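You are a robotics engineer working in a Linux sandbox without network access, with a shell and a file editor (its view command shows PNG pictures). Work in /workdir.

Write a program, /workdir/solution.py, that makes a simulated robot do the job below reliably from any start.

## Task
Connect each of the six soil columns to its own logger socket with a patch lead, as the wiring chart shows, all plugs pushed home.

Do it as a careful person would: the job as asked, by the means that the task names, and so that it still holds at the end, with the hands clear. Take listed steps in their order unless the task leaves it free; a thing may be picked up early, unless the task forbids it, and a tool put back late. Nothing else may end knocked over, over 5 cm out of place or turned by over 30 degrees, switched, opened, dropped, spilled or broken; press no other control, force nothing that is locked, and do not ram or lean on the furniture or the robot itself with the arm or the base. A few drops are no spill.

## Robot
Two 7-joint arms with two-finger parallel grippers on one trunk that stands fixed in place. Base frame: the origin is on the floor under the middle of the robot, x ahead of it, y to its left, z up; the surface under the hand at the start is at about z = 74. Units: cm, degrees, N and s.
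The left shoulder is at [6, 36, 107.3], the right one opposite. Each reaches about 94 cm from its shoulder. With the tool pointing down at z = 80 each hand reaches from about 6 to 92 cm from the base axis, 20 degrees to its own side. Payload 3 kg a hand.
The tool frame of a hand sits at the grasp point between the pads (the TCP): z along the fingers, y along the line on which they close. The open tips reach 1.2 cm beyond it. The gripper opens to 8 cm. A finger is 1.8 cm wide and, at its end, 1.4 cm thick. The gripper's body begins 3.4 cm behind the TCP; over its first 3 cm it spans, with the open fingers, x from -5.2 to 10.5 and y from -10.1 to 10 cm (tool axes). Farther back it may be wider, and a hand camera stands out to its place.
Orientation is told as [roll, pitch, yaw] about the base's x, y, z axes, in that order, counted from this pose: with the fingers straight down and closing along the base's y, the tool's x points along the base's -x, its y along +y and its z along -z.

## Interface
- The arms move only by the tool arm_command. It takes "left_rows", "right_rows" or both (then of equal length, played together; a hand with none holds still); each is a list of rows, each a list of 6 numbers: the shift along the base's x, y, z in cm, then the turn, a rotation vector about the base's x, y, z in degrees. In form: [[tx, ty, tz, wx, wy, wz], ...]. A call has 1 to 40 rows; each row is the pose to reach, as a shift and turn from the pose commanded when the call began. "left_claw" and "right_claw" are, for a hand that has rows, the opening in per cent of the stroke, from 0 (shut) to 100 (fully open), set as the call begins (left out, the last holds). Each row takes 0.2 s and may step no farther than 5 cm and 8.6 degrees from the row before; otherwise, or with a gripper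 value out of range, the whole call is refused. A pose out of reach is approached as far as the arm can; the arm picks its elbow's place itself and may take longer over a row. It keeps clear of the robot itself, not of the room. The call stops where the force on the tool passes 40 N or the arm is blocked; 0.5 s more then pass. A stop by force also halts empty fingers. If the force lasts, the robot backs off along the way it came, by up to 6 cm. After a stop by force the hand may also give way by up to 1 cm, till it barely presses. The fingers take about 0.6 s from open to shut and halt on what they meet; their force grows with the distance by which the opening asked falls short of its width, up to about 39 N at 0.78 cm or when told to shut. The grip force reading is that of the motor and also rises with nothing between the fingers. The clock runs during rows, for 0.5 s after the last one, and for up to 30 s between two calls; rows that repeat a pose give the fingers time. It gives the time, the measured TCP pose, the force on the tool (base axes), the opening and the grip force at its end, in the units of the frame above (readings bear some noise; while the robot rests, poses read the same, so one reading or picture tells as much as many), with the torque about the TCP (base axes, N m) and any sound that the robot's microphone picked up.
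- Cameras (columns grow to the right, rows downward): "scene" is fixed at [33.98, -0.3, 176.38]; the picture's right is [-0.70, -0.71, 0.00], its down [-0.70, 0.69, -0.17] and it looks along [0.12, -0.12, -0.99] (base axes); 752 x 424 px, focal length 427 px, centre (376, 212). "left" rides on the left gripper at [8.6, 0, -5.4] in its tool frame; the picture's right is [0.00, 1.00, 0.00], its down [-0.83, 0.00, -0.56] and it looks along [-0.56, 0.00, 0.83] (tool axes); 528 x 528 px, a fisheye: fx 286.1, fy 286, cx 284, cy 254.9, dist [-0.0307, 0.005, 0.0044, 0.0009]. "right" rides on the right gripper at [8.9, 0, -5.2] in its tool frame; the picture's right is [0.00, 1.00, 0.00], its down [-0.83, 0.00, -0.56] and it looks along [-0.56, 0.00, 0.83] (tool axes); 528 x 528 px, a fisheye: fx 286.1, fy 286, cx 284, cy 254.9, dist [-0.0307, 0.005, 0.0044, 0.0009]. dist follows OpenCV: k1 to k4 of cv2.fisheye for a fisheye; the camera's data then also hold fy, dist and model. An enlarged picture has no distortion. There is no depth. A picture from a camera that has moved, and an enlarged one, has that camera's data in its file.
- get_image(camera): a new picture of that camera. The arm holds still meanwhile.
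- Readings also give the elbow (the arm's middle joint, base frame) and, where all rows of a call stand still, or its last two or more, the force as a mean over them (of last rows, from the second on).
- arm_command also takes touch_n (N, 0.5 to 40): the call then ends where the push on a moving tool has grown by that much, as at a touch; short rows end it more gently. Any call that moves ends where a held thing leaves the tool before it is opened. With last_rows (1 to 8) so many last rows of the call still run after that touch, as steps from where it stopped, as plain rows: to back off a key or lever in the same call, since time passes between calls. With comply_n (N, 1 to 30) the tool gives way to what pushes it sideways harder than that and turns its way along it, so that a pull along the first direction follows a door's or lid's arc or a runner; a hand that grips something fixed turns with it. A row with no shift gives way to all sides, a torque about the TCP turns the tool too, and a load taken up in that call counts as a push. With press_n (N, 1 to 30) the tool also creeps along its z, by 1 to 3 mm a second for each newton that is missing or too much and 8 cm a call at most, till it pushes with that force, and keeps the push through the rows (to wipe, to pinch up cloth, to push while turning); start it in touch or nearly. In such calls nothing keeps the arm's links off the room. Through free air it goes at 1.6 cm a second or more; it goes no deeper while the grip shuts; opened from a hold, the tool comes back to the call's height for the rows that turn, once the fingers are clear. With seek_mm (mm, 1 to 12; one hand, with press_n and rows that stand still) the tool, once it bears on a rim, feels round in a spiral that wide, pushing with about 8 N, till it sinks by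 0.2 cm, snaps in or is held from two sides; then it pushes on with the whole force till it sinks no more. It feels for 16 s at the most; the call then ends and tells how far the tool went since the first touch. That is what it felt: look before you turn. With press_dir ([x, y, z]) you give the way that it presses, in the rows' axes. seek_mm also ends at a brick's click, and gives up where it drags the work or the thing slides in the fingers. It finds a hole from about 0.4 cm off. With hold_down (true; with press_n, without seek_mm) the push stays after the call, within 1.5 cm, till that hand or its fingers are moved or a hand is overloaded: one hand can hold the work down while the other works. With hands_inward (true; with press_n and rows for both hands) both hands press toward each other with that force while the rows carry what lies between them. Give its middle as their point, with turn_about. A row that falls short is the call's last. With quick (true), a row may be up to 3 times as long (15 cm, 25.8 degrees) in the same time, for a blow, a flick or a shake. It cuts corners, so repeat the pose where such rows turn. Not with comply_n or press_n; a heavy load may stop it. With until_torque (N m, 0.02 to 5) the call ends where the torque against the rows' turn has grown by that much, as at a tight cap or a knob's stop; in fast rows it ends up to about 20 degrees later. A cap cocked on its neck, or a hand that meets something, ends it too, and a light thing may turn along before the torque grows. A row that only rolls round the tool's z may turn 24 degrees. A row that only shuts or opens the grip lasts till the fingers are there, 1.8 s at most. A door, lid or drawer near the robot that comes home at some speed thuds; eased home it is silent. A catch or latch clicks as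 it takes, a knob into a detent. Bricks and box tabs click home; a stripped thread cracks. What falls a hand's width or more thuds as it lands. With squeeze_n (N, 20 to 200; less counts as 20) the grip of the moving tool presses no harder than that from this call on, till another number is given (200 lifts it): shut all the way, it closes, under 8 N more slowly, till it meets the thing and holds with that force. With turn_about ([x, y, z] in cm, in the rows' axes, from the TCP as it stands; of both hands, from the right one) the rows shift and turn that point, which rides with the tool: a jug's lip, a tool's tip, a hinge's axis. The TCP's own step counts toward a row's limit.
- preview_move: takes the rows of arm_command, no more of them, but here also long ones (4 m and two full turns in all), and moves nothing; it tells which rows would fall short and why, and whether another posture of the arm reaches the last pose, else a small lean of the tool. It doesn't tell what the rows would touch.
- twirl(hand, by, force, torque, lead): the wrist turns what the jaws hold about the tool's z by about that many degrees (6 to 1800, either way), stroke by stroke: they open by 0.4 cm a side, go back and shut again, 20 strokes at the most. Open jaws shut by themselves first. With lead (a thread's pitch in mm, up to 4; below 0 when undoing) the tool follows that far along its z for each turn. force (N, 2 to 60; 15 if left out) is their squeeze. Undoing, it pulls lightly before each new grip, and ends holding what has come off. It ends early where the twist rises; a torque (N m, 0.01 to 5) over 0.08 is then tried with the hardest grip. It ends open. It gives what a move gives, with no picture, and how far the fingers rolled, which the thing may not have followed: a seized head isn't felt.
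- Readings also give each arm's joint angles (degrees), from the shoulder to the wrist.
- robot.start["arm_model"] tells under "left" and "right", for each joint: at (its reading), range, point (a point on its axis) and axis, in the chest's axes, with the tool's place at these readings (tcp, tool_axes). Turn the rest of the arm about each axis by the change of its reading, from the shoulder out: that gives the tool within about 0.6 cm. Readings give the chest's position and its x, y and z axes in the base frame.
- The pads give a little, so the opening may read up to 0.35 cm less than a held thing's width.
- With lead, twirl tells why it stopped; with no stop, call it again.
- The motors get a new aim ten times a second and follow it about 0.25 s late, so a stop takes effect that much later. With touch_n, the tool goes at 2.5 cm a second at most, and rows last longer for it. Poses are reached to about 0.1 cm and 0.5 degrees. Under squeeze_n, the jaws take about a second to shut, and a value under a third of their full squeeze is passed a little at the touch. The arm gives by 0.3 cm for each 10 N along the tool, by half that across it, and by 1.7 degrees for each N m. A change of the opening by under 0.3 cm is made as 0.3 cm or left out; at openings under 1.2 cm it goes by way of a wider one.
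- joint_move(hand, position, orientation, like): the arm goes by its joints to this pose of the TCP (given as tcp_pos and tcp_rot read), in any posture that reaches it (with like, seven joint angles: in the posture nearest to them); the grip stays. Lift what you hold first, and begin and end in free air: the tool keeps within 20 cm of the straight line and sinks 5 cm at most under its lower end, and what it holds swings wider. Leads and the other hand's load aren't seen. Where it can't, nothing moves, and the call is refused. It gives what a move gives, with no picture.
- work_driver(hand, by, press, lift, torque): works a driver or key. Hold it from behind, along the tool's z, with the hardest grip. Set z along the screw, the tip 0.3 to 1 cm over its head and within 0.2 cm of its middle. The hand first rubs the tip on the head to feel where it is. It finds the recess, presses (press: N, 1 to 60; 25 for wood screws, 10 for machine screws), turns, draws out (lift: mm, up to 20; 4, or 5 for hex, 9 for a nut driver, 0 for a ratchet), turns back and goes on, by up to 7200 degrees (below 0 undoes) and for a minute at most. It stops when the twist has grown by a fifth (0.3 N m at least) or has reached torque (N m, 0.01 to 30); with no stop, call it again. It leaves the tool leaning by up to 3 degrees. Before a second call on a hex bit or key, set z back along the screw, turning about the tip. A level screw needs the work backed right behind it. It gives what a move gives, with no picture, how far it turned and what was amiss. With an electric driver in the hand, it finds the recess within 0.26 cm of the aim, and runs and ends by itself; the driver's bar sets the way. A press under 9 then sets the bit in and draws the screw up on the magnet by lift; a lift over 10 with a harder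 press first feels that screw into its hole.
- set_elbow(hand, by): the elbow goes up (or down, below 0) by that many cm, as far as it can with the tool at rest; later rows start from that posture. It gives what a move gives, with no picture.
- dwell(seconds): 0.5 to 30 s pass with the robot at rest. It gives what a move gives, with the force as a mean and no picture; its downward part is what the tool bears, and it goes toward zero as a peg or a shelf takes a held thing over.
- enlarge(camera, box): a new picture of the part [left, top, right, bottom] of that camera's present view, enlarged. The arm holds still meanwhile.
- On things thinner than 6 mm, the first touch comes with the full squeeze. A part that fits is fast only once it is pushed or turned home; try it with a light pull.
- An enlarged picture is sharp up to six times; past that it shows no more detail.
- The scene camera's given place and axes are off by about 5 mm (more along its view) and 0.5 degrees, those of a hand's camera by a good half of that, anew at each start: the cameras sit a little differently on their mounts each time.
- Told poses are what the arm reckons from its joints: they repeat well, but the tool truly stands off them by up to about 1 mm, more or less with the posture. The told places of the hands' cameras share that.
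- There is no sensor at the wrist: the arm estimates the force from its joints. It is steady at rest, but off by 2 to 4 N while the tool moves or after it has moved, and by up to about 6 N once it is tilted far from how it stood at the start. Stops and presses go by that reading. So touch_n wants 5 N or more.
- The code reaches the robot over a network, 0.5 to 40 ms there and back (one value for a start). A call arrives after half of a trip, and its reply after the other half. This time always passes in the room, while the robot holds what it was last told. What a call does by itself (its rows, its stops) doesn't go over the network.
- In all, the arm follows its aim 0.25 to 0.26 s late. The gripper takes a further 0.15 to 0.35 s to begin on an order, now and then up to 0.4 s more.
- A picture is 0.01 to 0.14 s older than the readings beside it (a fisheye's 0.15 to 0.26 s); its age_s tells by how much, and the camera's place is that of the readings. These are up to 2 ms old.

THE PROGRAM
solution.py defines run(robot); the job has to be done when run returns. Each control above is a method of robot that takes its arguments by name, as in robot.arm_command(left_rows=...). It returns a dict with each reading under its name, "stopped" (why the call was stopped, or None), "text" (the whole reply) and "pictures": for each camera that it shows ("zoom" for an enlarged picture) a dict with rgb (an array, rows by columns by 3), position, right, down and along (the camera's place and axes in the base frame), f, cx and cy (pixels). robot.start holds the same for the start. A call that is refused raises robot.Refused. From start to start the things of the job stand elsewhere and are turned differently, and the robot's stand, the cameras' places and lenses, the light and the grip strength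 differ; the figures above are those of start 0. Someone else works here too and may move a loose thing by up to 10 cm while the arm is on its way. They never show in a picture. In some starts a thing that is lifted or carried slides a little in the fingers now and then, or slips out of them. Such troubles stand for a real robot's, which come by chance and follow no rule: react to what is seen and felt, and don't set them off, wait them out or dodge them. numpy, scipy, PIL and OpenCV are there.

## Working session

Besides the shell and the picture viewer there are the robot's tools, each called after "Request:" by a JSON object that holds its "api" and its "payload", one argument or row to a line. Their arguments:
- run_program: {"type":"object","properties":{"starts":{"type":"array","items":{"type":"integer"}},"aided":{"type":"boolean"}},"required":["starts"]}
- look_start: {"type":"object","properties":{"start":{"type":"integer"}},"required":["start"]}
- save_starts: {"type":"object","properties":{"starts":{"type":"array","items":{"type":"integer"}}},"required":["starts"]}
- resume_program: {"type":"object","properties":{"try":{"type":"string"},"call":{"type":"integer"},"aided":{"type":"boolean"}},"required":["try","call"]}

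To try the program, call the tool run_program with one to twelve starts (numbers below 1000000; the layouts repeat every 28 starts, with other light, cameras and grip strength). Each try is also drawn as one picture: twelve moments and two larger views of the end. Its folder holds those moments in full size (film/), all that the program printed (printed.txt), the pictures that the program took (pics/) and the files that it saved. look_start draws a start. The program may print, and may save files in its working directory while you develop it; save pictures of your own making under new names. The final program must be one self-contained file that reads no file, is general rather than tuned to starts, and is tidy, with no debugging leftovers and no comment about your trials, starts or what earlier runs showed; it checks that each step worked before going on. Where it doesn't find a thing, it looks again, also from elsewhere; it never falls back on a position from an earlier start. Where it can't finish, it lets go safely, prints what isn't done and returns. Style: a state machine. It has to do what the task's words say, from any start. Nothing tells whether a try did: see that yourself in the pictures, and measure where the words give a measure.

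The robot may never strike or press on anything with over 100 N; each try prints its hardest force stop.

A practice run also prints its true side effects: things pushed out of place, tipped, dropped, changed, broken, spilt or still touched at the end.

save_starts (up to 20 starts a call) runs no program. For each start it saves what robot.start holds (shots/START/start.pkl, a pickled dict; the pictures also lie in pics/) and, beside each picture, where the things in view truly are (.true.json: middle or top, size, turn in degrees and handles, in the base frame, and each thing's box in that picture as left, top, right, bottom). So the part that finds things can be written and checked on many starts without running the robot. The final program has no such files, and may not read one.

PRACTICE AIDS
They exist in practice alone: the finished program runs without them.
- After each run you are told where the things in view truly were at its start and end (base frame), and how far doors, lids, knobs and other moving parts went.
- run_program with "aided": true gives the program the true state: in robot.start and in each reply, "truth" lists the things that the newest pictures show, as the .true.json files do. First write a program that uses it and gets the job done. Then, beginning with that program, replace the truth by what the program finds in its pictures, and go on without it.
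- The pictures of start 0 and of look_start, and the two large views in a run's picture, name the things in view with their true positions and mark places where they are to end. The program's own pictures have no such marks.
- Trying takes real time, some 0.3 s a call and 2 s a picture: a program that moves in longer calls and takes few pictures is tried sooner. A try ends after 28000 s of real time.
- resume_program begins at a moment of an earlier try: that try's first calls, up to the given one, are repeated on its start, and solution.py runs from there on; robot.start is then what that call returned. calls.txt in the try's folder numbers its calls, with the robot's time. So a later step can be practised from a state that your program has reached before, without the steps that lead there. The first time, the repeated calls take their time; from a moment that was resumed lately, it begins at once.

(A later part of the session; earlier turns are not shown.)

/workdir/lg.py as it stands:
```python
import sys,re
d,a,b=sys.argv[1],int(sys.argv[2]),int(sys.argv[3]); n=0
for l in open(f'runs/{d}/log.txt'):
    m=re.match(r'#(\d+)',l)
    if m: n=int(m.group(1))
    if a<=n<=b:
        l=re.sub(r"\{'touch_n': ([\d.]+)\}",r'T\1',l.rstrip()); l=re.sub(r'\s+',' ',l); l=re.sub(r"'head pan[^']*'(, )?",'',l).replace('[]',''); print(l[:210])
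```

Request:
{"api": "run_program", "payload": {
  "starts": [66,67,68,69,70,71,72,73,74,75,76,77]
}}

```text
start 66: the program ran to its end; ended at 1072 s after 410 calls; force stops 0; side effects: none; picture: runs/018_start66/film.png
truly, at the start (base frame, cm): red patch lead middle [58.7, 21.9, 74.3]; red jack plug middle [49.5, 10.4, 74.6], turned 44.0 degrees; red jack plug middle [52.9, 8.3, 74.6], turned -25.0 degrees; yellow patch lead middle [46.3, -18.4, 74.1]; yellow jack plug middle [49.4, -4.0, 74.6], turned -106.0 degrees; yellow jack plug middle [53.1, -5.3, 74.6], turned -17.0 degrees; green patch lead middle [54.1, 16.4, 74.6]; green jack plug middle [55.7, 1.8, 74.6], turned -70.0 degrees; green jack plug middle [59.5, 3.0, 74.6], turned 110.0 degrees; blue patch lead middle [57.5, -20.6, 74.3]; blue jack plug middle [58.8, -5.9, 74.6], turned 68.0 degrees; blue jack plug middle [62.7, -6.8, 74.6], turned 80.0 degrees; purple patch lead middle [73.7, 20.5, 74.3]; purple jack plug middle [68.4, 7.6, 74.6], turned -9.0 degrees; purple jack plug middle [71.9, 5.6, 74.6], turned 68.0 degrees; orange patch lead middle [74.6, -16.4, 74.3]
truly, at the end (base frame, cm): red patch lead middle [62.0, 16.4, 76.1]; red jack plug middle [75.9, 7.2, 78.5], turned -6.0 degrees; red jack plug middle [75.9, 24.5, 78.5], turned -115.0 degrees; yellow patch lead middle [62.0, -20.1, 76.0]; yellow jack plug middle [75.9, -11.3, 78.5], turned 130.0 degrees; yellow jack plug middle [75.9, -28.5, 78.5], turned -51.0 degrees; green patch lead middle [64.1, 16.4, 76.3]; green jack plug middle [75.8, -0.1, 78.5], turned -103.0 degrees; green jack plug middle [75.9, 33.0, 78.5], turned 154.0 degrees; blue patch lead middle [64.3, -20.5, 76.0]; blue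 jack plug middle [75.8, -3.9, 78.5], turned -146.0 degrees; blue jack plug middle [75.9, -37.0, 78.5], turned -1.0 degrees; purple patch lead middle [67.5, 3.3, 76.4]; purple jack plug middle [75.9, -7.6, 78.5], turned -89.0 degrees; purple jack plug middle [75.9, 16.0, 78.5], turned -100.0 degrees; orange patch lead middle [62.9, -7.5, 75.6]
All six columns are connected. {'pick': 12, 'haul': 6, 'push_home': 12, 'reseat': 0, 'recover': 0}

start 67: the program ran to its end; ended at 946 s after 378 calls; force stops 0; side effects: none; picture: runs/018_start67/film.png
truly, at the start (base frame, cm): red patch lead middle [50.5, 26.2, 74.3]; red jack plug middle [51.2, 11.5, 74.6], turned 92.0 degrees; red jack plug middle [55.1, 12.2, 74.6], turned 89.0 degrees; yellow patch lead middle [48.2, -35.0, 74.3]; yellow jack plug middle [49.9, -20.0, 74.6], turned 57.0 degrees; yellow jack plug middle [53.2, -21.5, 74.6], turned -59.0 degrees; green patch lead middle [57.0, 19.7, 74.3]; green jack plug middle [58.5, 5.0, 74.6], turned 2.0 degrees; green jack plug middle [62.4, 6.0, 74.6], turned 30.0 degrees; blue patch lead middle [57.4, -28.2, 74.3]; blue jack plug middle [58.1, -13.7, 74.6], turned 80.0 degrees; blue jack plug middle [63.3, -14.5, 74.6], turned -117.0 degrees; purple patch lead middle [67.4, 18.8, 74.3]; purple jack plug middle [66.7, 4.5, 74.6], turned 31.0 degrees; purple jack plug middle [71.0, 4.1, 74.6], turned 85.0 degrees; orange patch lead middle [62.8, -19.9, 74.3]
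truly, at the end (base frame, cm): red patch lead middle [62.1, 17.0, 76.1]; red jack plug middle [75.8, 7.3, 78.5], turned -35.0 degrees; red jack plug middle [75.9, 24.5, 78.5], turned 122.0 degrees; yellow patch lead middle [62.0, -20.1, 76.1]; yellow jack plug middle [75.9, -11.2, 78.5], turned -129.0 degrees; yellow jack plug middle [75.9, -28.5, 78.5], turned 4.0 degrees; green patch lead middle [62.7, 4.4, 75.9]; green jack plug middle [75.9, -7.5, 78.5], turned -105.0 degrees; green jack plug middle [75.9, 16.0, 78.5], turned -148.0 degrees; blue patch lead middle [62.8, -8.1, 75.8]; blue jack plug middle [75.9, 3.5, 78.5], turned -37.0 degrees; blue jack plug middle [75.9, -20.0, 78.5], turned 9.0 degrees; purple patch lead middle [64.4, 17.0, 76.4]; purple jack plug middle [75.9, 33.0, 78.5], turned 99.0 degrees; purple jack plug middle [75.9, -0.2, 78.5], turned 64.0 degrees; orange patch lead middle [64.3, -20.4, 76.0]
All six columns are connected. {'pick': 12, 'haul': 4, 'push_home': 12, 'reseat': 0, 'recover': 0}

start 68: the program ran to its end; ended at 1113 s after 431 calls; force stops 2, the hardest at 43 N; side effects: none; picture: runs/018_start68/film.png
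truly, at the start (base frame, cm): red patch lead middle [53.5, 16.2, 74.3]; red jack plug middle [51.4, 1.6, 74.6], turned 88.0 degrees; red jack plug middle [55.4, 1.6, 74.6], turned 85.0 degrees; yellow patch lead middle [45.6, -33.1, 74.3]; yellow jack plug middle [45.3, -18.3, 74.6], turned 108.0 degrees; yellow jack plug middle [49.3, -18.8, 74.6], turned 52.0 degrees; green patch lead middle [54.5, 4.2, 74.3]; green jack plug middle [50.7, -10.3, 74.6], turned 149.0 degrees; green jack plug middle [54.6, -9.4, 74.6], turned 60.0 degrees; blue patch lead middle [55.2, -41.2, 74.4]; blue jack plug middle [53.0, -25.9, 74.6], turned 89.0 degrees; blue jack plug middle [56.6, -27.4, 74.8], turned -3.0 degrees; purple patch lead middle [67.9, 14.7, 74.3]; purple jack plug middle [63.8, 1.0, 74.6], turned 88.0 degrees; purple jack plug middle [67.6, -0.3, 74.6], turned 71.0 degrees; orange patch lead middle [59.9, -28.7, 74.3]
truly, at the end (base frame, cm): red patch lead middle [57.8, -5.7, 75.6]; red jack plug middle [70.9, -17.5, 78.5], turned -173.0 degrees; red jack plug middle [70.8, 6.0, 78.5], turned -115.0 degrees; yellow patch lead middle [57.0, -30.1, 76.3]; yellow jack plug middle [70.9, -21.3, 78.5], turned 178.0 degrees; yellow jack plug middle [70.9, -38.5, 78.5], turned 37.0 degrees; green patch lead middle [57.7, 8.8, 76.0]; green jack plug middle [70.9, -2.8, 78.5], turned -45.0 degrees; green jack plug middle [70.9, 14.5, 78.5], turned -90.0 degrees; blue patch lead middle [61.9, -22.9, 76.7]; blue jack plug middle [70.9, -30.0, 78.5], turned -77.0 degrees; blue jack plug middle [70.9, -6.5, 78.5], turned -103.0 degrees; purple patch lead middle [62.3, 6.0, 76.9]; purple jack plug middle [70.9, 23.0, 78.5], turned -108.0 degrees; purple jack plug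 middle [70.9, -10.1, 78.5], turned -99.0 degrees; orange patch lead middle [61.3, -30.5, 76.7]
All six columns are connected. {'pick': 13, 'haul': 5, 'push_home': 13, 'reseat': 1, 'recover': 2}

start 69: the program ran to its end; ended at 1006 s after 398 calls; force stops 0; side effects: none; picture: runs/018_start69/film.png
truly, at the start (base frame, cm): red patch lead middle [40.7, 25.0, 74.3]; red jack plug middle [42.0, 10.4, 74.6], turned 94.0 degrees; red jack plug middle [45.9, 11.3, 74.6], turned 137.0 degrees; yellow patch lead middle [44.9, -29.2, 74.3]; yellow jack plug middle [42.3, -14.7, 74.6], turned 117.0 degrees; yellow jack plug middle [46.3, -14.5, 74.6], turned 62.0 degrees; green patch lead middle [48.4, 15.3, 74.3]; green jack plug middle [44.9, 0.9, 74.6], turned 54.0 degrees; green jack plug middle [48.7, 2.1, 74.6], turned -166.0 degrees; blue patch lead middle [50.5, -20.9, 74.3]; blue jack plug middle [47.0, -6.6, 74.6], turned 87.0 degrees; blue jack plug middle [51.0, -6.1, 74.6], turned 99.0 degrees; purple patch lead middle [63.1, 26.5, 74.3]; purple jack plug middle [60.0, 12.0, 74.6], turned 117.0 degrees; purple jack plug middle [64.0, 11.7, 74.6], turned 61.0 degrees; orange patch lead middle [62.3, -30.0, 74.3]
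truly, at the end (base frame, cm): red patch lead middle [52.0, 16.7, 76.2]; red jack plug middle [65.9, 7.2, 78.5], turned 16.0 degrees; red jack plug middle [65.8, 24.5, 78.5], turned -68.0 degrees; yellow patch lead middle [52.0, -20.2, 76.4]; yellow jack plug middle [65.9, -11.3, 78.5], turned -160.0 degrees; yellow jack plug middle [65.9, -28.5, 78.5], turned -24.0 degrees; green patch lead middle [53.8, 7.4, 75.9]; green jack plug middle [65.9, -7.5, 78.5], turned -116.0 degrees; green jack plug middle [65.9, 16.0, 78.5], turned 142.0 degrees; blue patch lead middle [53.1, -8.9, 77.5]; blue jack plug middle [65.9, 3.5, 78.5], turned 58.0 degrees; blue jack plug middle [65.9, -20.0, 78.5], turned -65.0 degrees; purple patch lead middle [56.2, 16.1, 77.0]; purple jack plug middle [65.9, 33.0, 78.5], turned 117.0 degrees; purple jack plug middle [65.9, -0.1, 78.5], turned -117.0 degrees; orange patch lead middle [55.0, -20.3, 76.9]
All six columns are connected. {'pick': 12, 'haul': 4, 'push_home': 12, 'reseat': 0, 'recover': 0}

start 70: the program ran to its end; ended at 941 s after 368 calls; force stops 0; side effects: none; picture: runs/018_start70/film.png
truly, at the start (base frame, cm): red patch lead middle [48.5, 19.4, 74.2]; red jack plug middle [51.2, 4.9, 74.6], turned -176.0 degrees; red jack plug middle [55.0, 6.2, 74.6], turned 172.0 degrees; yellow patch lead middle [47.9, -25.4, 74.2]; yellow jack plug middle [49.2, -10.7, 74.6], turned 5.0 degrees; yellow jack plug middle [53.1, -11.6, 74.6], turned 6.0 degrees; green patch lead middle [59.4, 10.1, 74.3]; green jack plug middle [59.0, -4.8, 74.6], turned 34.0 degrees; green jack plug middle [62.9, -4.0, 74.6], turned -14.0 degrees; blue patch lead middle [63.8, -31.1, 74.3]; blue jack plug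 middle [57.6, -17.7, 74.6], turned 96.0 degrees; blue jack plug middle [61.4, -16.5, 74.6], turned 113.0 degrees; purple patch lead middle [65.0, 14.0, 74.3]; purple jack plug middle [69.2, -0.6, 74.6], turned 89.0 degrees; purple jack plug middle [72.3, 1.6, 74.6], turned -3.0 degrees; orange patch lead middle [73.2, -41.0, 74.5]
truly, at the end (base frame, cm): red patch lead middle [62.0, 6.0, 76.1]; red jack plug middle [75.9, -2.8, 78.5], turned -56.0 degrees; red jack plug middle [75.9, 14.5, 78.5], turned -126.0 degrees; yellow patch lead middle [62.0, -30.0, 76.1]; yellow jack plug middle [75.9, -21.3, 78.5], turned 165.0 degrees; yellow jack plug middle [75.8, -38.5, 78.5], turned 51.0 degrees; green patch lead middle [64.3, 6.5, 76.0]; green jack plug middle [75.9, -10.2, 78.5], turned -92.0 degrees; green jack plug middle [75.9, 23.0, 78.5], turned -111.0 degrees; blue patch lead middle [62.9, -18.1, 75.8]; blue jack plug middle [75.9, -6.5, 78.5], turned -62.0 degrees; blue jack plug middle [75.9, -30.0, 78.5], turned 40.0 degrees; purple patch lead middle [65.1, -5.9, 76.2]; purple jack plug middle [75.9, 6.0, 78.5], turned -95.0 degrees; purple jack plug middle [75.9, -17.5, 78.5], turned -101.0 degrees; orange patch lead middle [64.1, -30.3, 76.1]
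All six columns are connected. {'pick': 12, 'haul': 3, 'push_home': 12, 'reseat': 0, 'recover': 0}

start 71: the program ran to its end; ended at 918 s after 369 calls; force stops 0; side effects: none; picture: runs/018_start71/film.png
truly, at the start (base frame, cm): red patch lead middle [48.3, 8.6, 74.3]; red jack plug middle [46.0, -6.4, 74.6], turned 137.0 degrees; red jack plug middle [49.8, -5.5, 74.6], turned -139.0 degrees; yellow patch lead middle [52.0, -45.9, 74.3]; yellow jack plug middle [51.3, -31.2, 74.6], turned 110.0 degrees; yellow jack plug middle [55.3, -31.5, 74.6], turned 54.0 degrees; green patch lead middle [53.5, 10.9, 74.3]; green jack plug middle [54.9, -3.3, 74.6], turned -97.0 degrees; green jack plug middle [58.1, -3.5, 74.6], turned 108.0 degrees; blue patch lead middle [44.9, -28.9, 74.2]; blue jack plug middle [51.4, -15.7, 74.6], turned -22.0 degrees; blue jack plug middle [54.7, -17.9, 74.6], turned -14.0 degrees; purple patch lead middle [64.5, 2.3, 74.3]; purple jack plug middle [62.1, -12.3, 74.6], turned 119.0 degrees; purple jack plug middle [66.1, -12.4, 74.6], turned 63.0 degrees; orange patch lead middle [64.4, -47.6, 74.3]
truly, at the end (base frame, cm): red patch lead middle [57.0, 1.0, 76.1]; red jack plug middle [70.9, -7.8, 78.5], turned -58.0 degrees; red jack plug middle [70.9, 9.5, 78.5], turned -125.0 degrees; yellow patch lead middle [57.8, -23.4, 75.8]; yellow jack plug middle [70.9, -11.5, 78.5], turned -44.0 degrees; yellow jack plug middle [70.9, -35.0, 78.5], turned 29.0 degrees; green patch lead middle [57.7, -10.5, 76.0]; green jack plug middle [70.9, -22.5, 78.5], turned -176.0 degrees; green jack plug middle [70.9, 1.0, 78.5], turned -120.0 degrees; blue patch lead middle [57.1, -35.7, 76.1]; blue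 jack plug middle [70.9, -26.3, 78.5], turned 160.0 degrees; blue jack plug middle [70.9, -43.5, 78.5], turned -66.0 degrees; purple patch lead middle [59.3, 1.4, 76.2]; purple jack plug middle [70.9, -15.2, 78.5], turned -91.0 degrees; purple jack plug middle [70.9, 18.0, 78.5], turned -103.0 degrees; orange patch lead middle [59.3, -35.5, 76.0]
All six columns are connected. {'pick': 12, 'haul': 3, 'push_home': 12, 'reseat': 0, 'recover': 0}

start 72: the program ran to its end; ended at 1017 s after 382 calls; force stops 0; side effects: none; picture: runs/018_start72/film.png
truly, at the start (base frame, cm): red patch lead middle [46.1, 2.6, 74.3]; red jack plug middle [43.5, -11.9, 74.6], turned 79.0 degrees; red jack plug middle [47.5, -12.1, 74.6], turned 72.0 degrees; yellow patch lead middle [47.9, -37.6, 74.4]; yellow jack plug middle [43.5, -23.4, 74.6], turned -48.0 degrees; yellow jack plug middle [46.4, -23.3, 74.6], turned -75.0 degrees; green patch lead middle [56.9, 11.5, 74.3]; green jack plug middle [55.9, -3.2, 74.6], turned 101.0 degrees; green jack plug middle [59.8, -3.0, 74.6], turned 146.0 degrees; blue patch lead middle [49.2, -34.7, 74.3]; blue jack plug middle [51.9, -20.3, 74.6], turned 17.0 degrees; blue jack plug middle [55.6, -21.5, 74.6], turned 10.0 degrees; purple patch lead middle [62.8, -1.3, 74.3]; purple jack plug middle [56.4, -14.5, 74.6], turned 77.0 degrees; purple jack plug middle [60.2, -15.8, 74.6], turned 63.0 degrees; orange patch lead middle [61.5, -36.8, 74.3]
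truly, at the end (base frame, cm): red patch lead middle [57.0, 1.1, 76.2]; red jack plug middle [70.9, -7.8, 78.5], turned -35.0 degrees; red jack plug middle [70.9, 9.5, 78.5], turned -161.0 degrees; yellow patch lead middle [59.4, -35.4, 76.1]; yellow jack plug middle [70.9, -18.9, 78.5], turned -19.0 degrees; yellow jack plug middle [70.9, -52.0, 78.5], turned 71.0 degrees; green patch lead middle [59.2, 1.3, 76.3]; green jack plug middle [70.9, -15.1, 78.5], turned -97.0 degrees; green jack plug middle [70.9, 18.0, 78.5], turned 175.0 degrees; blue patch lead middle [57.0, -35.1, 76.0]; blue jack plug middle [70.9, -26.2, 78.5], turned -151.0 degrees; blue jack plug middle [70.9, -43.5, 78.5], turned 66.0 degrees; purple patch lead middle [61.2, -10.4, 75.9]; purple jack plug middle [70.8, -22.5, 78.5], turned -77.0 degrees; purple jack plug middle [70.9, 1.0, 78.5], turned -110.0 degrees; orange patch lead middle [57.7, -23.9, 76.0]
All six columns are connected. {'pick': 12, 'haul': 4, 'push_home': 12, 'reseat': 0, 'recover': 0}

start 73: the program ran to its end; ended at 1025 s after 407 calls; force stops 0; side effects: none; picture: runs/018_start73/film.png
truly, at the start (base frame, cm): red patch lead middle [41.3, 6.0, 74.3]; red jack plug middle [41.1, -8.8, 74.6], turned 100.0 degrees; red jack plug middle [45.1, -8.2, 74.6], turned -106.0 degrees; yellow patch lead middle [44.7, -46.2, 74.3]; yellow jack plug middle [38.6, -32.7, 74.6], turned 120.0 degrees; yellow jack plug middle [42.5, -31.6, 74.6], turned 170.0 degrees; green patch lead middle [45.2, -1.1, 74.3]; green jack plug middle [45.9, -15.9, 74.6], turned 78.0 degrees; green jack plug middle [49.9, -15.1, 74.6], turned -21.0 degrees; blue patch lead middle [41.8, -39.3, 74.6]; blue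 jack plug middle [47.5, -25.9, 74.6], turned -122.0 degrees; blue jack plug middle [50.9, -27.9, 74.6], turned 60.0 degrees; purple patch lead middle [54.7, -2.5, 74.3]; purple jack plug middle [60.5, -16.1, 74.6], turned 139.0 degrees; purple jack plug middle [63.9, -14.1, 74.6], turned 106.0 degrees; orange patch lead middle [55.2, -42.6, 74.3]
truly, at the end (base frame, cm): red patch lead middle [52.0, 1.0, 76.1]; red jack plug middle [65.9, -7.8, 78.5], turned -50.0 degrees; red jack plug middle [65.8, 9.5, 78.5], turned -104.0 degrees; yellow patch lead middle [52.2, -36.4, 76.1]; yellow jack plug middle [65.9, -26.3, 78.5], turned -160.0 degrees; yellow jack plug middle [65.9, -43.5, 78.5], turned -90.0 degrees; green patch lead middle [58.3, 0.4, 76.6]; green jack plug middle [65.9, 18.0, 78.5], turned -110.0 degrees; green jack plug middle [65.9, -15.2, 78.5], turned 1.0 degrees; blue patch lead middle [52.6, -23.4, 76.1]; blue jack plug middle [65.9, -11.5, 78.5], turned -46.0 degrees; blue jack plug middle [65.9, -35.0, 78.5], turned 33.0 degrees; purple patch lead middle [55.5, -10.7, 75.5]; purple jack plug middle [65.9, 1.0, 78.5], turned 130.0 degrees; purple jack plug middle [65.8, -22.5, 78.5], turned -28.0 degrees; orange patch lead middle [54.2, -35.2, 76.1]
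All six columns are connected. {'pick': 12, 'haul': 5, 'push_home': 12, 'reseat': 0, 'recover': 1}

start 74: the program ran to its end; ended at 972 s after 375 calls; force stops 2, the hardest at 40 N; side effects: none; picture: runs/018_start74/film.png
truly, at the start (base frame, cm): red patch lead middle [46.0, 21.4, 74.3]; red jack plug middle [44.2, 6.7, 74.6], turned 82.0 degrees; red jack plug middle [48.2, 6.8, 74.6], turned 75.0 degrees; yellow patch lead middle [57.3, -25.8, 75.1]; yellow jack plug middle [54.9, -11.0, 74.8], turned 0.0 degrees; yellow jack plug middle [58.3, -11.4, 74.6], turned 0.0 degrees; green patch lead middle [51.5, 28.4, 74.3]; green jack plug middle [50.6, 13.6, 74.6], turned 101.0 degrees; green jack plug middle [54.6, 13.9, 74.6], turned 137.0 degrees; blue patch lead middle [52.5, -14.7, 74.3]; blue jack plug middle [49.1, 0.0, 74.6], turned 23.0 degrees; blue jack plug middle [53.3, -0.4, 74.6], turned 13.0 degrees; purple patch lead middle [69.0, 33.2, 74.3]; purple jack plug middle [65.5, 19.3, 74.6], turned 90.0 degrees; purple jack plug middle [69.3, 18.2, 74.6], turned 73.0 degrees; orange patch lead middle [61.1, -27.2, 74.3]
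truly, at the end (base frame, cm): red patch lead middle [57.1, 21.1, 75.9]; red jack plug middle [70.9, 12.2, 78.5], turned -11.0 degrees; red jack plug middle [70.9, 29.5, 78.5], turned -97.0 degrees; yellow patch lead middle [57.8, -4.2, 75.8]; yellow jack plug middle [70.8, 8.5, 78.5], turned -44.0 degrees; yellow jack plug middle [70.9, -15.0, 78.5], turned 35.0 degrees; green patch lead middle [57.7, 9.2, 75.8]; green jack plug middle [70.7, -2.5, 78.5], turned -99.0 degrees; green jack plug middle [70.9, 21.0, 78.5], turned 174.0 degrees; blue patch lead middle [57.0, -15.3, 76.1]; blue jack plug middle [70.9, -6.2, 78.5], turned -142.0 degrees; blue jack plug middle [70.9, -23.5, 78.5], turned -79.0 degrees; purple patch lead middle [61.8, 21.5, 76.5]; purple jack plug middle [70.9, 38.0, 78.5], turned -142.0 degrees; purple jack plug middle [70.9, 4.8, 78.5], turned -68.0 degrees; orange patch lead middle [59.4, -15.4, 76.1]
All six columns are connected. {'pick': 12, 'haul': 4, 'push_home': 12, 'reseat': 0, 'recover': 0}

start 75: the program ran to its end; ended at 1199 s after 449 calls; force stops 1, the hardest at 42 N; side effects: none; picture: runs/018_start75/film.png
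truly, at the start (base frame, cm): red patch lead middle [46.3, 16.3, 74.3]; red jack plug middle [43.0, 1.9, 74.6], turned 76.0 degrees; red jack plug middle [47.0, 1.6, 74.6], turned 69.0 degrees; yellow patch lead middle [54.3, -39.7, 74.3]; yellow jack plug middle [50.8, -25.3, 74.6], turned 106.0 degrees; yellow jack plug middle [54.8, -24.9, 74.6], turned 91.0 degrees; green patch lead middle [55.8, 13.9, 74.3]; green jack plug middle [53.5, -0.8, 74.6], turned 167.0 degrees; green jack plug middle [57.5, -0.7, 74.6], turned 130.0 degrees; blue patch lead middle [53.2, -22.6, 74.4]; blue jack plug middle [53.3, -7.9, 74.6], turned 71.0 degrees; blue jack plug middle [57.3, -8.5, 74.6], turned 91.0 degrees; purple patch lead middle [61.3, 20.3, 74.3]; purple jack plug middle [64.7, 6.7, 74.6], turned -50.0 degrees; purple jack plug middle [68.8, 6.9, 74.6], turned 107.0 degrees; orange patch lead middle [67.8, -19.4, 74.3]
truly, at the end (base frame, cm): red patch lead middle [57.0, 11.1, 76.2]; red jack plug middle [70.9, 2.2, 78.5], turned -60.0 degrees; red jack plug middle [70.9, 19.5, 78.5], turned -136.0 degrees; yellow patch lead middle [56.9, -24.9, 76.2]; yellow jack plug middle [70.9, -16.3, 78.5], turned -123.0 degrees; yellow jack plug middle [70.9, -33.5, 78.5], turned -84.0 degrees; green patch lead middle [61.9, 9.3, 77.1]; green jack plug middle [70.9, 28.0, 78.5], turned -90.0 degrees; green jack plug middle [70.9, -5.2, 78.5], turned 12.0 degrees; blue patch lead middle [57.6, -13.5, 75.8]; blue jack plug middle [70.9, -1.5, 78.5], turned -65.0 degrees; blue jack plug middle [70.9, -25.0, 78.5], turned -8.0 degrees; purple patch lead middle [57.8, -0.9, 75.7]; purple jack plug middle [70.9, -12.6, 78.5], turned -132.0 degrees; purple jack plug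 middle [70.8, 11.0, 78.5], turned 170.0 degrees; orange patch lead middle [59.6, -25.2, 76.3]
All six columns are connected. {'pick': 12, 'haul': 7, 'push_home': 13, 'reseat': 1, 'recover': 0}

start 76: the program ran to its end; ended at 966 s after 384 calls; force stops 0; side effects: none; picture: runs/018_start76/film.png
truly, at the start (base frame, cm): red patch lead middle [44.6, 16.4, 75.4]; red jack plug middle [43.1, 1.5, 74.6], turned 177.0 degrees; red jack plug middle [47.4, 2.5, 74.6], turned -174.0 degrees; yellow patch lead middle [40.1, -20.6, 73.6]; yellow jack plug middle [45.0, -6.7, 74.6], turned -63.0 degrees; yellow jack plug middle [48.5, -8.5, 74.6], turned -40.0 degrees; green patch lead middle [52.5, 15.0, 74.3]; green jack plug middle [52.7, 0.4, 74.6], turned -65.0 degrees; green jack plug middle [56.5, 0.8, 74.6], turned 116.0 degrees; blue patch lead middle [60.6, -26.0, 74.4]; blue jack plug middle [53.8, -12.9, 74.6], turned 47.0 degrees; blue jack plug middle [57.4, -11.7, 74.6], turned -28.0 degrees; purple patch lead middle [64.8, 28.4, 74.3]; purple jack plug middle [66.4, 13.7, 74.6], turned 135.0 degrees; purple jack plug middle [70.2, 14.7, 74.6], turned 79.0 degrees; orange patch lead middle [65.5, -30.2, 74.3]
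truly, at the end (base frame, cm): red patch lead middle [57.0, 16.0, 76.4]; red jack plug middle [70.9, 7.2, 78.5], turned -39.0 degrees; red jack plug middle [70.9, 24.5, 78.5], turned -90.0 degrees; yellow patch lead middle [57.0, -20.2, 76.1]; yellow jack plug middle [70.9, -11.3, 78.5], turned 175.0 degrees; yellow jack plug middle [70.8, -28.5, 78.5], turned 63.0 degrees; green patch lead middle [59.3, 16.4, 76.1]; green jack plug middle [70.9, -0.2, 78.5], turned -88.0 degrees; green jack plug middle [70.9, 33.0, 78.5], turned 172.0 degrees; blue patch lead middle [57.7, -8.4, 75.9]; blue jack plug middle [70.9, 3.5, 78.5], turned -72.0 degrees; blue jack plug middle [70.9, -20.0, 78.5], turned 16.0 degrees; purple patch lead middle [57.6, 4.5, 75.7]; purple jack plug middle [70.9, -7.6, 78.5], turned -102.0 degrees; purple jack plug middle [70.8, 16.0, 78.5], turned 134.0 degrees; orange patch lead middle [59.4, -20.4, 76.2]
All six columns are connected. {'pick': 12, 'haul': 4, 'push_home': 12, 'reseat': 0, 'recover': 0}

start 77: the program ran to its end; ended at 1084 s after 429 calls; force stops 0; side effects: none; picture: runs/018_start77/film.png
truly, at the start (base frame, cm): red patch lead middle [52.1, 30.9, 74.3]; red jack plug middle [48.7, 16.6, 74.6], turned 75.0 degrees; red jack plug middle [52.6, 16.2, 74.6], turned 68.0 degrees; yellow patch lead middle [50.9, -9.7, 74.3]; yellow jack plug middle [49.1, 5.0, 74.6], turned 114.0 degrees; yellow jack plug middle [53.1, 4.9, 74.6], turned 58.0 degrees; green patch lead middle [62.4, 34.1, 74.3]; green jack plug middle [58.8, 19.8, 74.6], turned 91.0 degrees; green jack plug middle [62.8, 19.3, 74.6], turned 126.0 degrees; blue patch lead middle [66.2, -26.8, 74.3]; blue jack plug middle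 [58.5, -14.2, 74.6], turned 118.0 degrees; blue jack plug middle [62.2, -12.6, 74.6], turned -119.0 degrees; purple patch lead middle [74.7, 28.1, 74.3]; purple jack plug middle [70.9, 15.0, 74.6], turned -45.0 degrees; purple jack plug middle [74.4, 13.1, 74.6], turned 86.0 degrees; orange patch lead middle [63.6, -18.3, 74.6]
truly, at the end (base frame, cm): red patch lead middle [62.0, 20.9, 76.5]; red jack plug middle [75.9, 12.2, 78.5], turned -95.0 degrees; red jack plug middle [75.9, 29.5, 78.5], turned 133.0 degrees; yellow patch lead middle [62.0, -15.0, 76.1]; yellow jack plug middle [75.9, -6.3, 78.5], turned 138.0 degrees; yellow jack plug middle [75.9, -23.5, 78.5], turned 80.0 degrees; green patch lead middle [67.1, 23.2, 77.4]; green jack plug middle [75.9, 38.0, 78.5], turned 60.0 degrees; green jack plug middle [75.8, 4.8, 78.5], turned -57.0 degrees; blue patch lead middle [64.4, -15.5, 76.0]; blue jack plug middle [75.9, 1.1, 78.5], turned -111.0 degrees; blue jack plug middle [75.9, -32.0, 78.5], turned 60.0 degrees; purple patch lead middle [62.8, 8.4, 76.0]; purple jack plug middle [75.9, -2.5, 78.5], turned -100.0 degrees; purple jack plug middle [75.9, 21.0, 78.5], turned -118.0 degrees; orange patch lead middle [62.7, -3.2, 75.8]
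All six columns are connected. {'pick': 12, 'haul': 9, 'push_home': 12, 'reseat': 0, 'recover': 5}
```

```bash
cd /workdir; python3 st.py 018_start74 018_start68 018_start75 018_start77 018_start73; grep -h "push_home\|insert n5 {'press\|^   shortfall\|fit_plug" runs/018_start74/log.txt | grep -v "^== " | sed 's/{.press_n[^}]*}//; s/stopped in row 5 (\w* hand)//' | cut -c1-260
```

```text
##### 018_start74

@33 pick ye9 (-14,-15,89°,.79) fC ok
@54 pick ye1 (-17,-14,87°,.83) f ok
@76 haul or11 [65,-12,27°] [68,-15,54°] f r L28 h0.2
@90 pick or11 (-15,-24,89°,.79) ff ok
@111 pick or3 (-23,-23,87°,.81) f ok
@133 haul bl10 [49,-0,87°] [54,-0,73°] Cf r L27 h0.3
@147 pick bl10 (-17,-12,101°,.73) ff ok
@168 pick bl5 (-25,-15,83°,.69) f ok
@191 pick gr8 (-18,11,-87°,.89) ff ok
@212 pick gr4 (-22,11,-87°,.91) f FORCE227 ok
@235 haul pu6 [69,19,-106°] [66,20,-107°]  l L26 h0.3
@249 pick pu6 (-22,22,-107°,.84) f ok
@271 pick pu2 (-15,19,-100°,.76) f ok
@293 haul re7 [44,7,-90°] [48,7,-92°] Cf l L27 h0.3 FORCE299
@307 pick re7 (-20,1,-93°,.88) ff ok
@328 pick re0 (-27,2,-88°,.84) f ok
##### 018_start68

@33 pick re8 (-16,14,-92°,.85) ff ok
@56 pick re4 (-21,12,-76°,.87) f ok
@80 haul pu6 [68,0,-107°] [64,1,-108°]  l L26 h0.3
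@96 pick pu6 (-24,14,-113°,.83) Cf ok
@118 haul pu2 [54,-1,-107°] C l L23 h0.2 !!126 the left hand did not get to [55.7  7.8 91.1]
@134 pick pu2 (-19,8,-116°,.82) f FORCE148 ok
@134 reseat pu2 [52,-4,-117°] f ok
@169 haul gr7 [51,-10,-81°] [55,-9,-76°] ff l L26 h0.2
@184 pick gr7 (-19,20,-96°,.91) ff ok
@205 pick gr0 (-24,19,-81°,.91) f ok
@228 pick bl9 (-19,-14,88°,.69) Cf ok
@250 haul bl1 [57,-26,112°] C r L15 h0.5
@264 pick bl1 (-15,-32,-90°,.49) f ok
@285 haul or11 [64,-15,78°] [60,-14,80°]  r L27 h0.2 FORCE291
@299 pick or11 (-18,6,110°,.81) ff !!307 the right hand did not get to [ 64.5 -47.1  83.5]
@315 pick or11 (-22,-4,69°,.80) ff ok
@339 pick or3 (-15,-16,72°,.74) f ok
@362 pick ye10 (-23,-8,66°,.79) ff ok
@384 pick ye5 (-26,-6,80°,.78) f ok
##### 018_start75

@33 pick bl9 (-15,-2,79°,.65) ff ok
@54 pick bl1 (-19,-1,67°,.74) f ok
@76 haul or11 [65,-5,90°] [68,-5,93°]  r L26 h0.3
@90 pick or11 (-24,-5,126°,.89) ff ok
@111 haul or3 [47,-23,118°] C r L5 h0.7
@127 pick or3 (-23,-24,116°,.90) f ok
@149 haul ye10 [55,-25,101°] [53,-22,87°] fC r L28 h0.3
@163 pick ye10 (-16,-6,81°,.82) ff ok
@184 pick ye5 (-24,-4,87°,.88) f ok
@206 haul pu8 [65,7,-59°] [69,7,-69°]  l L26 h0.2
@221 pick pu8 (-16,18,-121°,.69) ff ok
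@245 haul pu4 [52,22,-84°] C l L10 h0.2
@260 pick pu4 (-20,4,-76°,.83) f FORCE274 ok
@260 reseat pu4 [52,-3,-80°] f ok
@296 haul gr6 [59,-7,-49°] [55,-6,-51°] CC l L24 h0.2
@312 pick gr6 (-23,10,133°,.60) ff ok
@342 haul gr2 [64,36,130°]  l L5 h2.5
@357 pick gr2 (-21,37,77°,.70) f ok
@379 pick re7 (-25,9,-83°,.92) ff ok
@401 pick re0 (-29,9,-97°,.65) f ok
##### 018_start77

@33 haul or9 [65,-4,80°] [69,-5,80°] f r L28 h0.3
@47 pick or9 (-18,-11,109°,.84) ff ok
@68 pick or1 (-25,-14,121°,.82) f ok
@95 haul bl11 [59,-14,108°] [62,-13,112°] fC r L27 h0.2 !!101 the fingers met something on the way down
@107 haul bl11 [60,-13,106°] [62,-13,114°] CC r L28 h0.3
@121 pick bl11 (-17,-22,110°,.69) ff ok
@142 pick bl3 (-24,-25,93°,.73) f ok
@164 pick ye10 (-24,2,88°,.81) ff ok
@186 pick ye5 (-27,-2,89°,.85) f ok
@211 haul pu8 [71,15,-122°] [75,13,-122°]  !!211 there is no place to take the purple cable
@216 haul pu8 [71,15,-122°] [75,13,-123°]  !!216 there is no place to take the purple cable
@221 haul pu8 [71,15,-121°] [75,13,-123°]  !!221 there is no place to take the purple cable
@228 haul pu8 [71,15,-110°] [75,13,-120°]  l L28 h0.2
@243 pick pu8 (-16,8,-139°,.79) ff ok
@265 pick pu4 (-23,7,-108°,.82) f ok
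@287 haul gr6 [63,19,-100°] [59,20,-96°] C l L27 h0.2 !!294 the fingers closed to 0.0 cm, not on the green cable alone
@300 haul gr6 [61,17,-87°] [63,19,-103°] C l L26 h0.2
@314 pick gr6 (-24,-1,-107°,.81) Cf ok
@335 pick gr2 (-16,0,-110°,.81) f ok
@360 pick re7 (-24,13,-98°,.81) ff ok
@382 pick re0 (-28,14,-99°,.75) f ok
##### 018_start73

@33 haul pu8 [60,-16,-58°] [64,-14,-56°]  l L27 h0.3
@50 pick pu8 (-14,32,89°,.75) fC ok
@72 pick pu4 (-23,32,87°,.90) f ok
@95 haul gr6 [46,-16,-75°] [50,-15,-78°] Cf l L25 h0.5 !!102 the fingers met something on the way down
@108 pick gr6 (-21,1,-76°,.91) Cf ok
@131 haul gr2 [50,-15,-77°] C r L7 h0.7
@147 pick gr2 (-24,2,-108°,.89) f ok
@174 pick re7 (-22,9,-79°,.87) ff ok
@198 pick re0 (-26,9,-86°,.88) f ok
@221 pick bl9 (-16,-11,61°,.77) ff ok
@243 pick bl1 (-20,-9,58°,.77) f ok
@265 haul or11 [62,-30,68°] [58,-28,69°]  r L28 h0.3
@280 pick or11 (-13,-21,95°,.75) ff ok
@302 pick or3 (-22,-25,87°,.85) f ok
@324 haul ye10 [47,-29,89°] [39,-33,105°] Cf r L26 h0.3
@338 pick ye10 (-16,-9,26°,.80) ff ok
@360 pick ye5 (-26,-8,102°,.81) f ok
   fit_plug ([0.12, 0.12, 0.81], 0.70)
#45 t89 r insert n5   -> [ 69.9  -15.    79.57] y-0.1 t20.1 F [-3.3  0.8 -0.7] gap 1.09 : it sank and bears again, or is held fro ['the right tool went since the first touch: [1.14, 0.02, 0.07]', 'heard: snap'] SNAP 
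#46 t91 r push_home n8   -> [ 69.91 -15.    79.58] y-0.1 t19.7 F [-25.5  -2.3   6.1] gap 1.09    
#47 t92 r push_home n3   -> [ 69.91 -15.    79.57] y-0.1 t19.9 F [-7.4  0.   1.4] gap 1.09    
   shortfall 0.28
   fit_plug ([0.2, -0.15, 0.09], 0.70)
#66 t153 r insert n5   -> [69.75  8.56 79.91] y-0.6 t18.5 F [-1.1  0.5 -1.3] gap 1.09 : it sank and bears again, or is held fro ['the right tool went since the first touch: [0.49, 0.06, 0.11]']  
#67 t155 r push_home n8   -> [69.96  8.6  79.86] y-0.7 t17.9 F [-17.9  -3.    2.4] gap 1.09  ['heard: snap'] SNAP 
#68 t156 r push_home n3   -> [69.96  8.59 79.85] y-0.6 t18.2 F [-6.1  0.7  0.5] gap 1.09    
   shortfall 0.28
   fit_plug ([0.18, 0.13, 1.49], 0.70)
#102 t260 r insert n5   -> [ 69.89 -32.01  79.55] y-0.3 t20.8 F [-1.1  0.8 -1.9] gap 1.09 : it sank and bears again, or is held fro ['the right tool went since the first touch: [1.33, 0.05, 0.13]', 'heard: snap'] SNAP 
#103 t262 r push_home n8   -> [ 69.89 -32.01  79.56] y-0.2 t20.4 F [-25.2  -0.7   3.6] gap 1.09    
#104 t263 r push_home n3   -> [ 69.89 -32.01  79.55] y-0.3 t20.6 F [-6.3  0.  -0.5] gap 1.09    
   shortfall 0.38
   fit_plug ([-0.04, -0.19, -0.12], 0.61)
#123 t311 r insert n5   -> [70.05  1.16 79.88] y-0.1 t20.1 F [-2.2  1.7 -1.8] gap 1.12 : it sank and bears again, or is held fro ['the right tool went since the first touch: [0.97, 0.04, 0.02]', 'heard: snap'] SNAP 
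#124 t313 r push_home n8   -> [70.07  1.17 79.89] y0.0 t19.6 F [-25.3  -4.4   3.5] gap 1.12    
#125 t314 r push_home n3   -> [70.06  1.17 79.88] y-0.1 t19.9 F [-7.2  0.4 -0.2] gap 1.12    
   shortfall 0.23
   fit_plug ([0.06, -0.45, -2.24], 0.79)
#159 t420 r insert n5   -> [ 70.28 -23.46  80.09] y0.4 t17.6 F [ 1.1  1.  -2.2] gap 1.05 : it sank and bears again, or is held fro ['the right tool went since the first touch: [1.18, -0.02, -0.09]', 'heard: snap'] SNAP 
#160 t422 r push_home n8   -> [ 70.33 -23.46  80.1 ] y0.3 t17.0 F [-18.2  -1.1   3. ] gap 1.05    
#161 t423 r push_home n3   -> [ 70.31 -23.46  80.08] y0.3 t17.5 F [-0.9  0.4 -0.9] gap 1.05    
   shortfall 0.33
   fit_plug ([0.2, 0.14, 0.38], 0.76)
#180 t469 r insert n5   -> [70.   -6.25 79.51] y0.0 t20.2 F [-2.1  1.4 -1.5] gap 1.12 : it sank and bears again, or is held fro ['the right tool went since the first touch: [0.63, 0.01, 0.04]', 'heard: snap'] SNAP 
#181 t471 r push_home n8   -> [70.01 -6.24 79.51] y0.1 t19.8 F [-25.3  -3.7   3.9] gap 1.12    
#182 t472 r push_home n3   -> [70.   -6.24 79.5 ] y0.0 t20.0 F [-6.4  0.7 -0.2] gap 1.12    
   shortfall 0.23
   fit_plug ([0.14, 0.14, 0.89], 0.63)
#203 t526 l insert n5   -> [69.79 20.98 79.56] y0.1 t19.7 F [-2.7 -0.5 -1.7] gap 1.09 : it sank and bears again, or is held from ['the left tool went since the first touch: [1.05, -0.02, 0.07]', 'heard: snap'] SNAP 
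#204 t528 l push_home n8   -> [69.8  20.98 79.56] y-0.0 t19.4 F [-26.    1.6   6.9] gap 1.09    
#205 t529 l push_home n3   -> [69.8  20.98 79.55] y0.1 t19.5 F [-7.2 -0.1  0.4] gap 1.09    
   shortfall 0.23
   fit_plug ([0.48, -0.03, 1.2], 0.79)
#224 t581 l insert n5   -> [69.24 -2.7  79.7 ] y1.7 t20.0 F [-3.8  0.9  2.4] gap 1.09 : it sank and bears again, or is held from ['the left tool went since the first touch: [0.54, -0.11, 0.12]']  
#225 t583 l push_home n8   -> [69.25 -2.71 79.71] y1.9 t19.6 F [-23.    6.6   6.7] gap 1.09    
#226 t585 l push_home n7   -> [69.43 -2.71 79.61] y1.8 t19.1 F [-35.5   8.6   8.4] gap 1.09    
#227 t586 l push_home n4   -> [69.71 -2.66 79.58] y1.7 t19.1 F [ 2.4  0.  -0.5] gap 1.09 stopped in row 3 (left hand): the force on the tool passed its limit a ['heard: snap'] SNAP 
   shortfall 0.48
   fit_plug ([0.16, -0.28, 0.33], 0.81)
#262 t702 l insert n5   -> [69.91 37.98 79.92] y-0.1 t19.5 F [-2.9 -0.5  1.4] gap 1.09 : it sank and bears again, or is held from ['the left tool went since the first touch: [0.69, -0.01, 0.06]', 'heard: snap'] SNAP 
#263 t704 l push_home n8   -> [69.92 37.99 79.92] y-0.2 t19.0 F [-23.7  -1.7   6.2] gap 1.09    
#264 t706 l push_home n3   -> [69.92 37.98 79.91] y-0.1 t19.4 F [-5.9 -0.3  1.8] gap 1.09    
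   shortfall 0.18
   fit_plug ([0.22, 0.14, 0.37], 0.63)
#283 t752 l insert n5   -> [69.73  4.83 79.52] y0.5 t20.2 F [-2.1 -0.5  0.8] gap 1.09 : it sank and bears again, or is held from ['the left tool went since the first touch: [1.0, -0.01, 0.1]', 'heard: snap'] SNAP 
#284 t755 l push_home n8   -> [69.74  4.82 79.53] y0.4 t19.9 F [-23.1   3.8   5.2] gap 1.09    
#285 t756 l push_home n3   -> [69.74  4.82 79.51] y0.5 t20.1 F [-5.3  0.2  1.1] gap 1.09    
   shortfall 0.33
   fit_plug ([0.18, -0.5, -0.65], 0.74)
#319 t872 l insert n5   -> [70.   29.48 80.01] y-0.3 t18.6 F [-2.8 -0.1  0.2] gap 1.09 : it sank and bears again, or is held from ['the left tool went since the first touch: [0.76, 0.05, -0.12]', 'heard: snap'] SNAP 
#320 t874 l push_home n8   -> [70.02 29.48 80.01] y-0.3 t17.9 F [-25.4   0.8   6.4] gap 1.09    
#321 t875 l push_home n3   -> [70.01 29.48 79.99] y-0.3 t18.3 F [-7.7  0.1  2.1] gap 1.09    
   shortfall 0.23
   fit_plug ([0.19, 0.13, 1.1], 0.64)
#340 t922 l insert n5   -> [69.87 12.26 79.5 ] y0.1 t20.7 F [-1.2 -0.9  1.2] gap 1.09 : it sank and bears again, or is held from ['the left tool went since the first touch: [0.99, 0.01, 0.06]', 'heard: snap'] SNAP 
#341 t924 l push_home n8   -> [69.88 12.26 79.51] y-0.0 t20.4 F [-24.6   3.    7.8] gap 1.09    
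#342 t925 l push_home n3   -> [69.88 12.26 79.5 ] y0.1 t20.5 F [-5.3 -0.4  1.8] gap 1.09    
   shortfall 0.28
   shortfall 0.48
   shortfall 0.33
   shortfall 0.28
   shortfall 0.28
   shortfall 0.23
   shortfall 0.23
   shortfall 0.38
   shortfall 0.38
   shortfall 0.28
   shortfall 0.28
   shortfall 0.28
   shortfall 0.33
```

```bash
cd /workdir && python3 lg.py 018_start68 143 168 | cut -c1-190; echo; python3 lg.py 018_start75 269 293 | cut -c1-190; grep -h "^#148 \|^#274 " runs/018_start68/log.txt runs/018_start75/log.txt | grep push_home
```

```text
#143 t374 l insert n5 T10.0 -> [ 65.85 -10.24 79.57] y0.7 t22.2 F [-1.6 1. -2.1] gap 1.1
#144 pic l insert
 fit_plug ([0.1, -0.28, -1.05], 0.74)
#145 t376 l insert n4 T10.0 -> [ 67.35 -10.29 79.88] y0.3 t21.8 F [-1. 1.8 -2.7] gap 1.1
#146 t394 l insert n5 {'press_n': 29.0, 'press_dir': [0.9999830467155395, 0.0058229100548640575, 0.0], 'seek_mm': 6} -> [ 69.48 -10.29 79.95] y1.3 t19.4 F [-0.4 3.3 -0.8] gap 1.1 stopped in 
== push_home purple socket 2 plug ([-19.2, 8.15, 0.6], -116.00, 0.82)
#147 t396 l push_home n8 -> [ 69.49 -10.3 79.96] y1.2 t19.0 F [-21.1 10.4 3.5] gap 1.1
#148 t398 l push_home n7 -> [ 69.52 -10.31 79.94] y1.0 t18.4 F [-5.3 6.9 2.1] gap 1.1 stopped in row 7 (left hand): the force on the tool passed its limit a
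== release purple socket 2 plug ([-19.2, 8.15, 0.6], -116.00, 0.82)
#149 t400 l set_gap<let_go<release n6 gap>2.3 -> [ 69.52 -10.31 79.94] y1.0 t18.4 F [-0.5 2.8 -0.5] gap 2.32
#150 t404 l hover<let_go<release n4 T10.0 -> [ 69.57 -10.24 86.31] y1.3 t18.0 F [-0.7 0.5 -3. ] gap 2.32
#151 pic l snagged_finger<let_go<release
 snagged_finger 0
#152 t405 l shortfall<inspect<release n5 -> [ 66.85 -10.38 92.04] y0.2 t0.3 F [ 0.3 1.5 -0.7] gap 2.32
#153 pic l shortfall<inspect<release
 shortfall 0.73
== reseat purple socket 2 plug ([-19.2, 8.15, 0.6], -116.00, 0.82)
#154 t410 l retire<park<use n21 -> [ 39.97 49.99 107.99] y-0.1 t-0.2 F [-1. 1.6 0. ] gap 2.32
#155 straighten l [41, -56, -52, 146, -42, 81, 14] -> [-23, -33, 0, 149, 0, 64, -22]
#156 t417 r reseat n18 gap>2.3 -> [ 69.18 -10.26 85.43] y0.3 t21.9 F [-2.3 1.1 -0.6] gap 2.29
#157 t418 r grasp<reseat n3 -> [ 69.16 -10.23 82.51] y0.5 t22.2 F [ 0.1 -0.3 0.1] gap 2.29
#158 t420 r grasp<reseat n9 T7.0 -> [ 69.15 -10.22 79.47] y0.3 t21.9 F [-2.9 0.1 0.7] gap 2.29
#159 t423 r set_gap<grasp<reseat n6 gap>0.0 -> [ 69.13 -10.19 79.47] y0.4 t21.9 F [-2.7 1. 0.2] gap 1.13
== push_home purple socket 2 plug ([-19.2, 8.15, 0.6], -116.00, 0.82)
#160 t425 r push_home n8 -> [ 69.19 -10.15 79.51] y0.5 t21.6 F [-17.2 -0.2 4.2] gap 1.1
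#161 t427 r push_home n7 -> [ 69.69 -10.14 79.51] y0.5 t21.5 F [-20.8 -0.9 4.2] gap 1.1 ['heard: snap'] SNAP
#162 t428 r push_home n3 -> [ 69.69 -10.15 79.49] y0.5 t21.9 F [-3.4 2. 0. ] gap 1.1
== release purple socket 2 plug ([-19.2, 8.15, 0.6], -116.00, 0.82)
#163 t430 r set_gap<let_go<release n6 gap>2.3 -> [ 69.77 -10.21 79.5 ] y0.5 t21.9 F [-2.6 0. 0.9] gap 2.32
#164 t433 r hover<let_go<release n4 T10.0 -> [ 69.78 -10.23 86.43] y0.5 t21.9 F [-3. -0.5 -1.1] gap 2.32
#165 pic r snagged_finger<let_go<release
 snagged_finger 0
#166 t435 r shortfall<inspect<release n5 -> [ 66.86 -10.26 92. ] y0.2 t0.1 F [ 0.2 0.7 -0.5] gap 2.32
#167 pic r shortfall<inspect<release
 shortfall 0.03
== survey green socket 7 plug ([-19.2, 8.15, 0.6], -116.00, 0.82)
#168 t437 r retire<overview<survey n8 -> [ 57.75 -2.94 100.05] y0.5 t-14.9 F [ 0.4 0. -0.5] gap 2.32

#269 t746 l insert n5 T10.0 -> [ 65.99 -12.64 79.59] y0.5 t22.0 F [1.2 0.8 2.5] gap 1.11
#270 pic l insert
 fit_plug ([0.44, -0.03, -3.86], 0.79)
#271 t747 l insert n4 T10.0 -> [ 67.17 -12.65 79.74] y-0.1 t21.6 F [0.5 0.6 1.6] gap 1.11
#272 t751 l insert n5 {'press_n': 29.0, 'press_dir': [0.9999988813135385, 0.001495784634079383, 0.0], 'seek_mm': 6} -> [ 69.32 -12.59 79.76] y-0.2 t21.0 F [-1.5 1.5 2.5] gap 1.11 stopped in 
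== push_home purple socket 4 plug ([-20.5, 4.3, 0.6], -76.00, 0.83)
#273 t753 l push_home n8 -> [ 69.32 -12.6 79.76] y-0.3 t20.9 F [-20.5 7.5 6.2] gap 1.11
#274 t756 l push_home n7 -> [ 69.37 -12.64 79.74] y-0.2 t20.2 F [-4.1 3.8 4.7] gap 1.11 stopped in row 7 (left hand): the force on the tool passed its limit a
== release purple socket 4 plug ([-20.5, 4.3, 0.6], -76.00, 0.83)
#275 t758 l set_gap<let_go<release n6 gap>2.3 -> [ 69.37 -12.63 79.74] y-0.2 t20.2 F [0.9 0.6 2.2] gap 2.31
#276 t762 l hover<let_go<release n4 T10.0 -> [ 69.45 -12.72 86.31] y0.0 t20.1 F [0.2 0. 2. ] gap 2.31
#277 pic l snagged_finger<let_go<release
 snagged_finger 0
#278 t763 l shortfall<inspect<release n5 -> [ 66.98 -12.56 92.05] y0.0 t-0.0 F [0.1 0.4 0.5] gap 2.31
#279 pic l shortfall<inspect<release
 shortfall 1.03
== reseat purple socket 4 plug ([-20.5, 4.3, 0.6], -76.00, 0.83)
#280 t769 l retire<park<use n22 -> [ 39.95 49.94 107.94] y-0.1 t0.1 F [1.5 1.6 1.1] gap 2.31
#281 straighten l [28, -46, -44, 147, -31, 72, 5] -> [-23, -33, 0, 149, 0, 64, -22]
#282 t775 r reseat n18 gap>2.3 -> [ 69.21 -12.64 85.47] y0.2 t21.9 F [1.9 0.2 0.4] gap 2.31
#283 t776 r grasp<reseat n3 -> [ 69.24 -12.64 82.49] y0.2 t21.9 F [ 2.2 -0.7 1.4] gap 2.31
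#284 t778 r grasp<reseat n9 T7.0 -> [ 69.26 -12.64 79.48] y0.2 t21.9 F [2.9 0.1 2.2] gap 2.31
#285 t781 r set_gap<grasp<reseat n6 gap>0.0 -> [ 69.24 -12.61 79.49] y-0.3 t21.9 F [2.1 0.8 1.9] gap 1.11
== push_home purple socket 4 plug ([-20.5, 4.3, 0.6], -76.00, 0.83)
#286 t783 r push_home n8 -> [ 69.38 -12.6 79.51] y-0.1 t22.0 F [-13.2 -0.5 5.3] gap 1.11
#287 t785 r push_home n7 -> [ 69.82 -12.58 79.53] y0.0 t21.8 F [-15.6 0.5 5. ] gap 1.11
#288 t786 r push_home n4 -> [ 69.96 -12.58 79.56] y-0.1 t21.7 F [-20.9 -0.4 7.7] gap 1.11 ['heard: snap'] SNAP
#289 t787 r push_home n3 -> [ 69.96 -12.58 79.55] y-0.2 t21.9 F [-0.3 2.3 1.1] gap 1.11
== release purple socket 4 plug ([-20.5, 4.3, 0.6], -76.00, 0.83)
#290 t789 r set_gap<let_go<release n6 gap>2.3 -> [ 70.05 -12.62 79.54] y-0.1 t22.3 F [ 2.2 -0.1 0.5] gap 2.31
#291 t793 r hover<let_go<release n4 T10.0 -> [ 70. -12.62 86.41] y-0.2 t22.0 F [ 2. 0.3 -1.3] gap 2.31
#292 pic r snagged_finger<let_go<release
 snagged_finger 0
#293 t795 r shortfall<inspect<release n8 -> [ 67. -12.67 92. ] y0.2 t0.2 F [ 2.5 0.1 -0.6] gap 2.31
#148 t398 l push_home n7   -> [ 69.52 -10.31  79.94] y1.0 t18.4 F [-5.3  6.9  2.1] gap 1.1 stopped in row 7 (left hand): the force on the tool passed its limit a   
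#274 t756 l push_home n7   -> [ 69.37 -12.64  79.74] y-0.2 t20.2 F [-4.1  3.8  4.7] gap 1.11 stopped in row 7 (left hand): the force on the tool passed its limit a   
```

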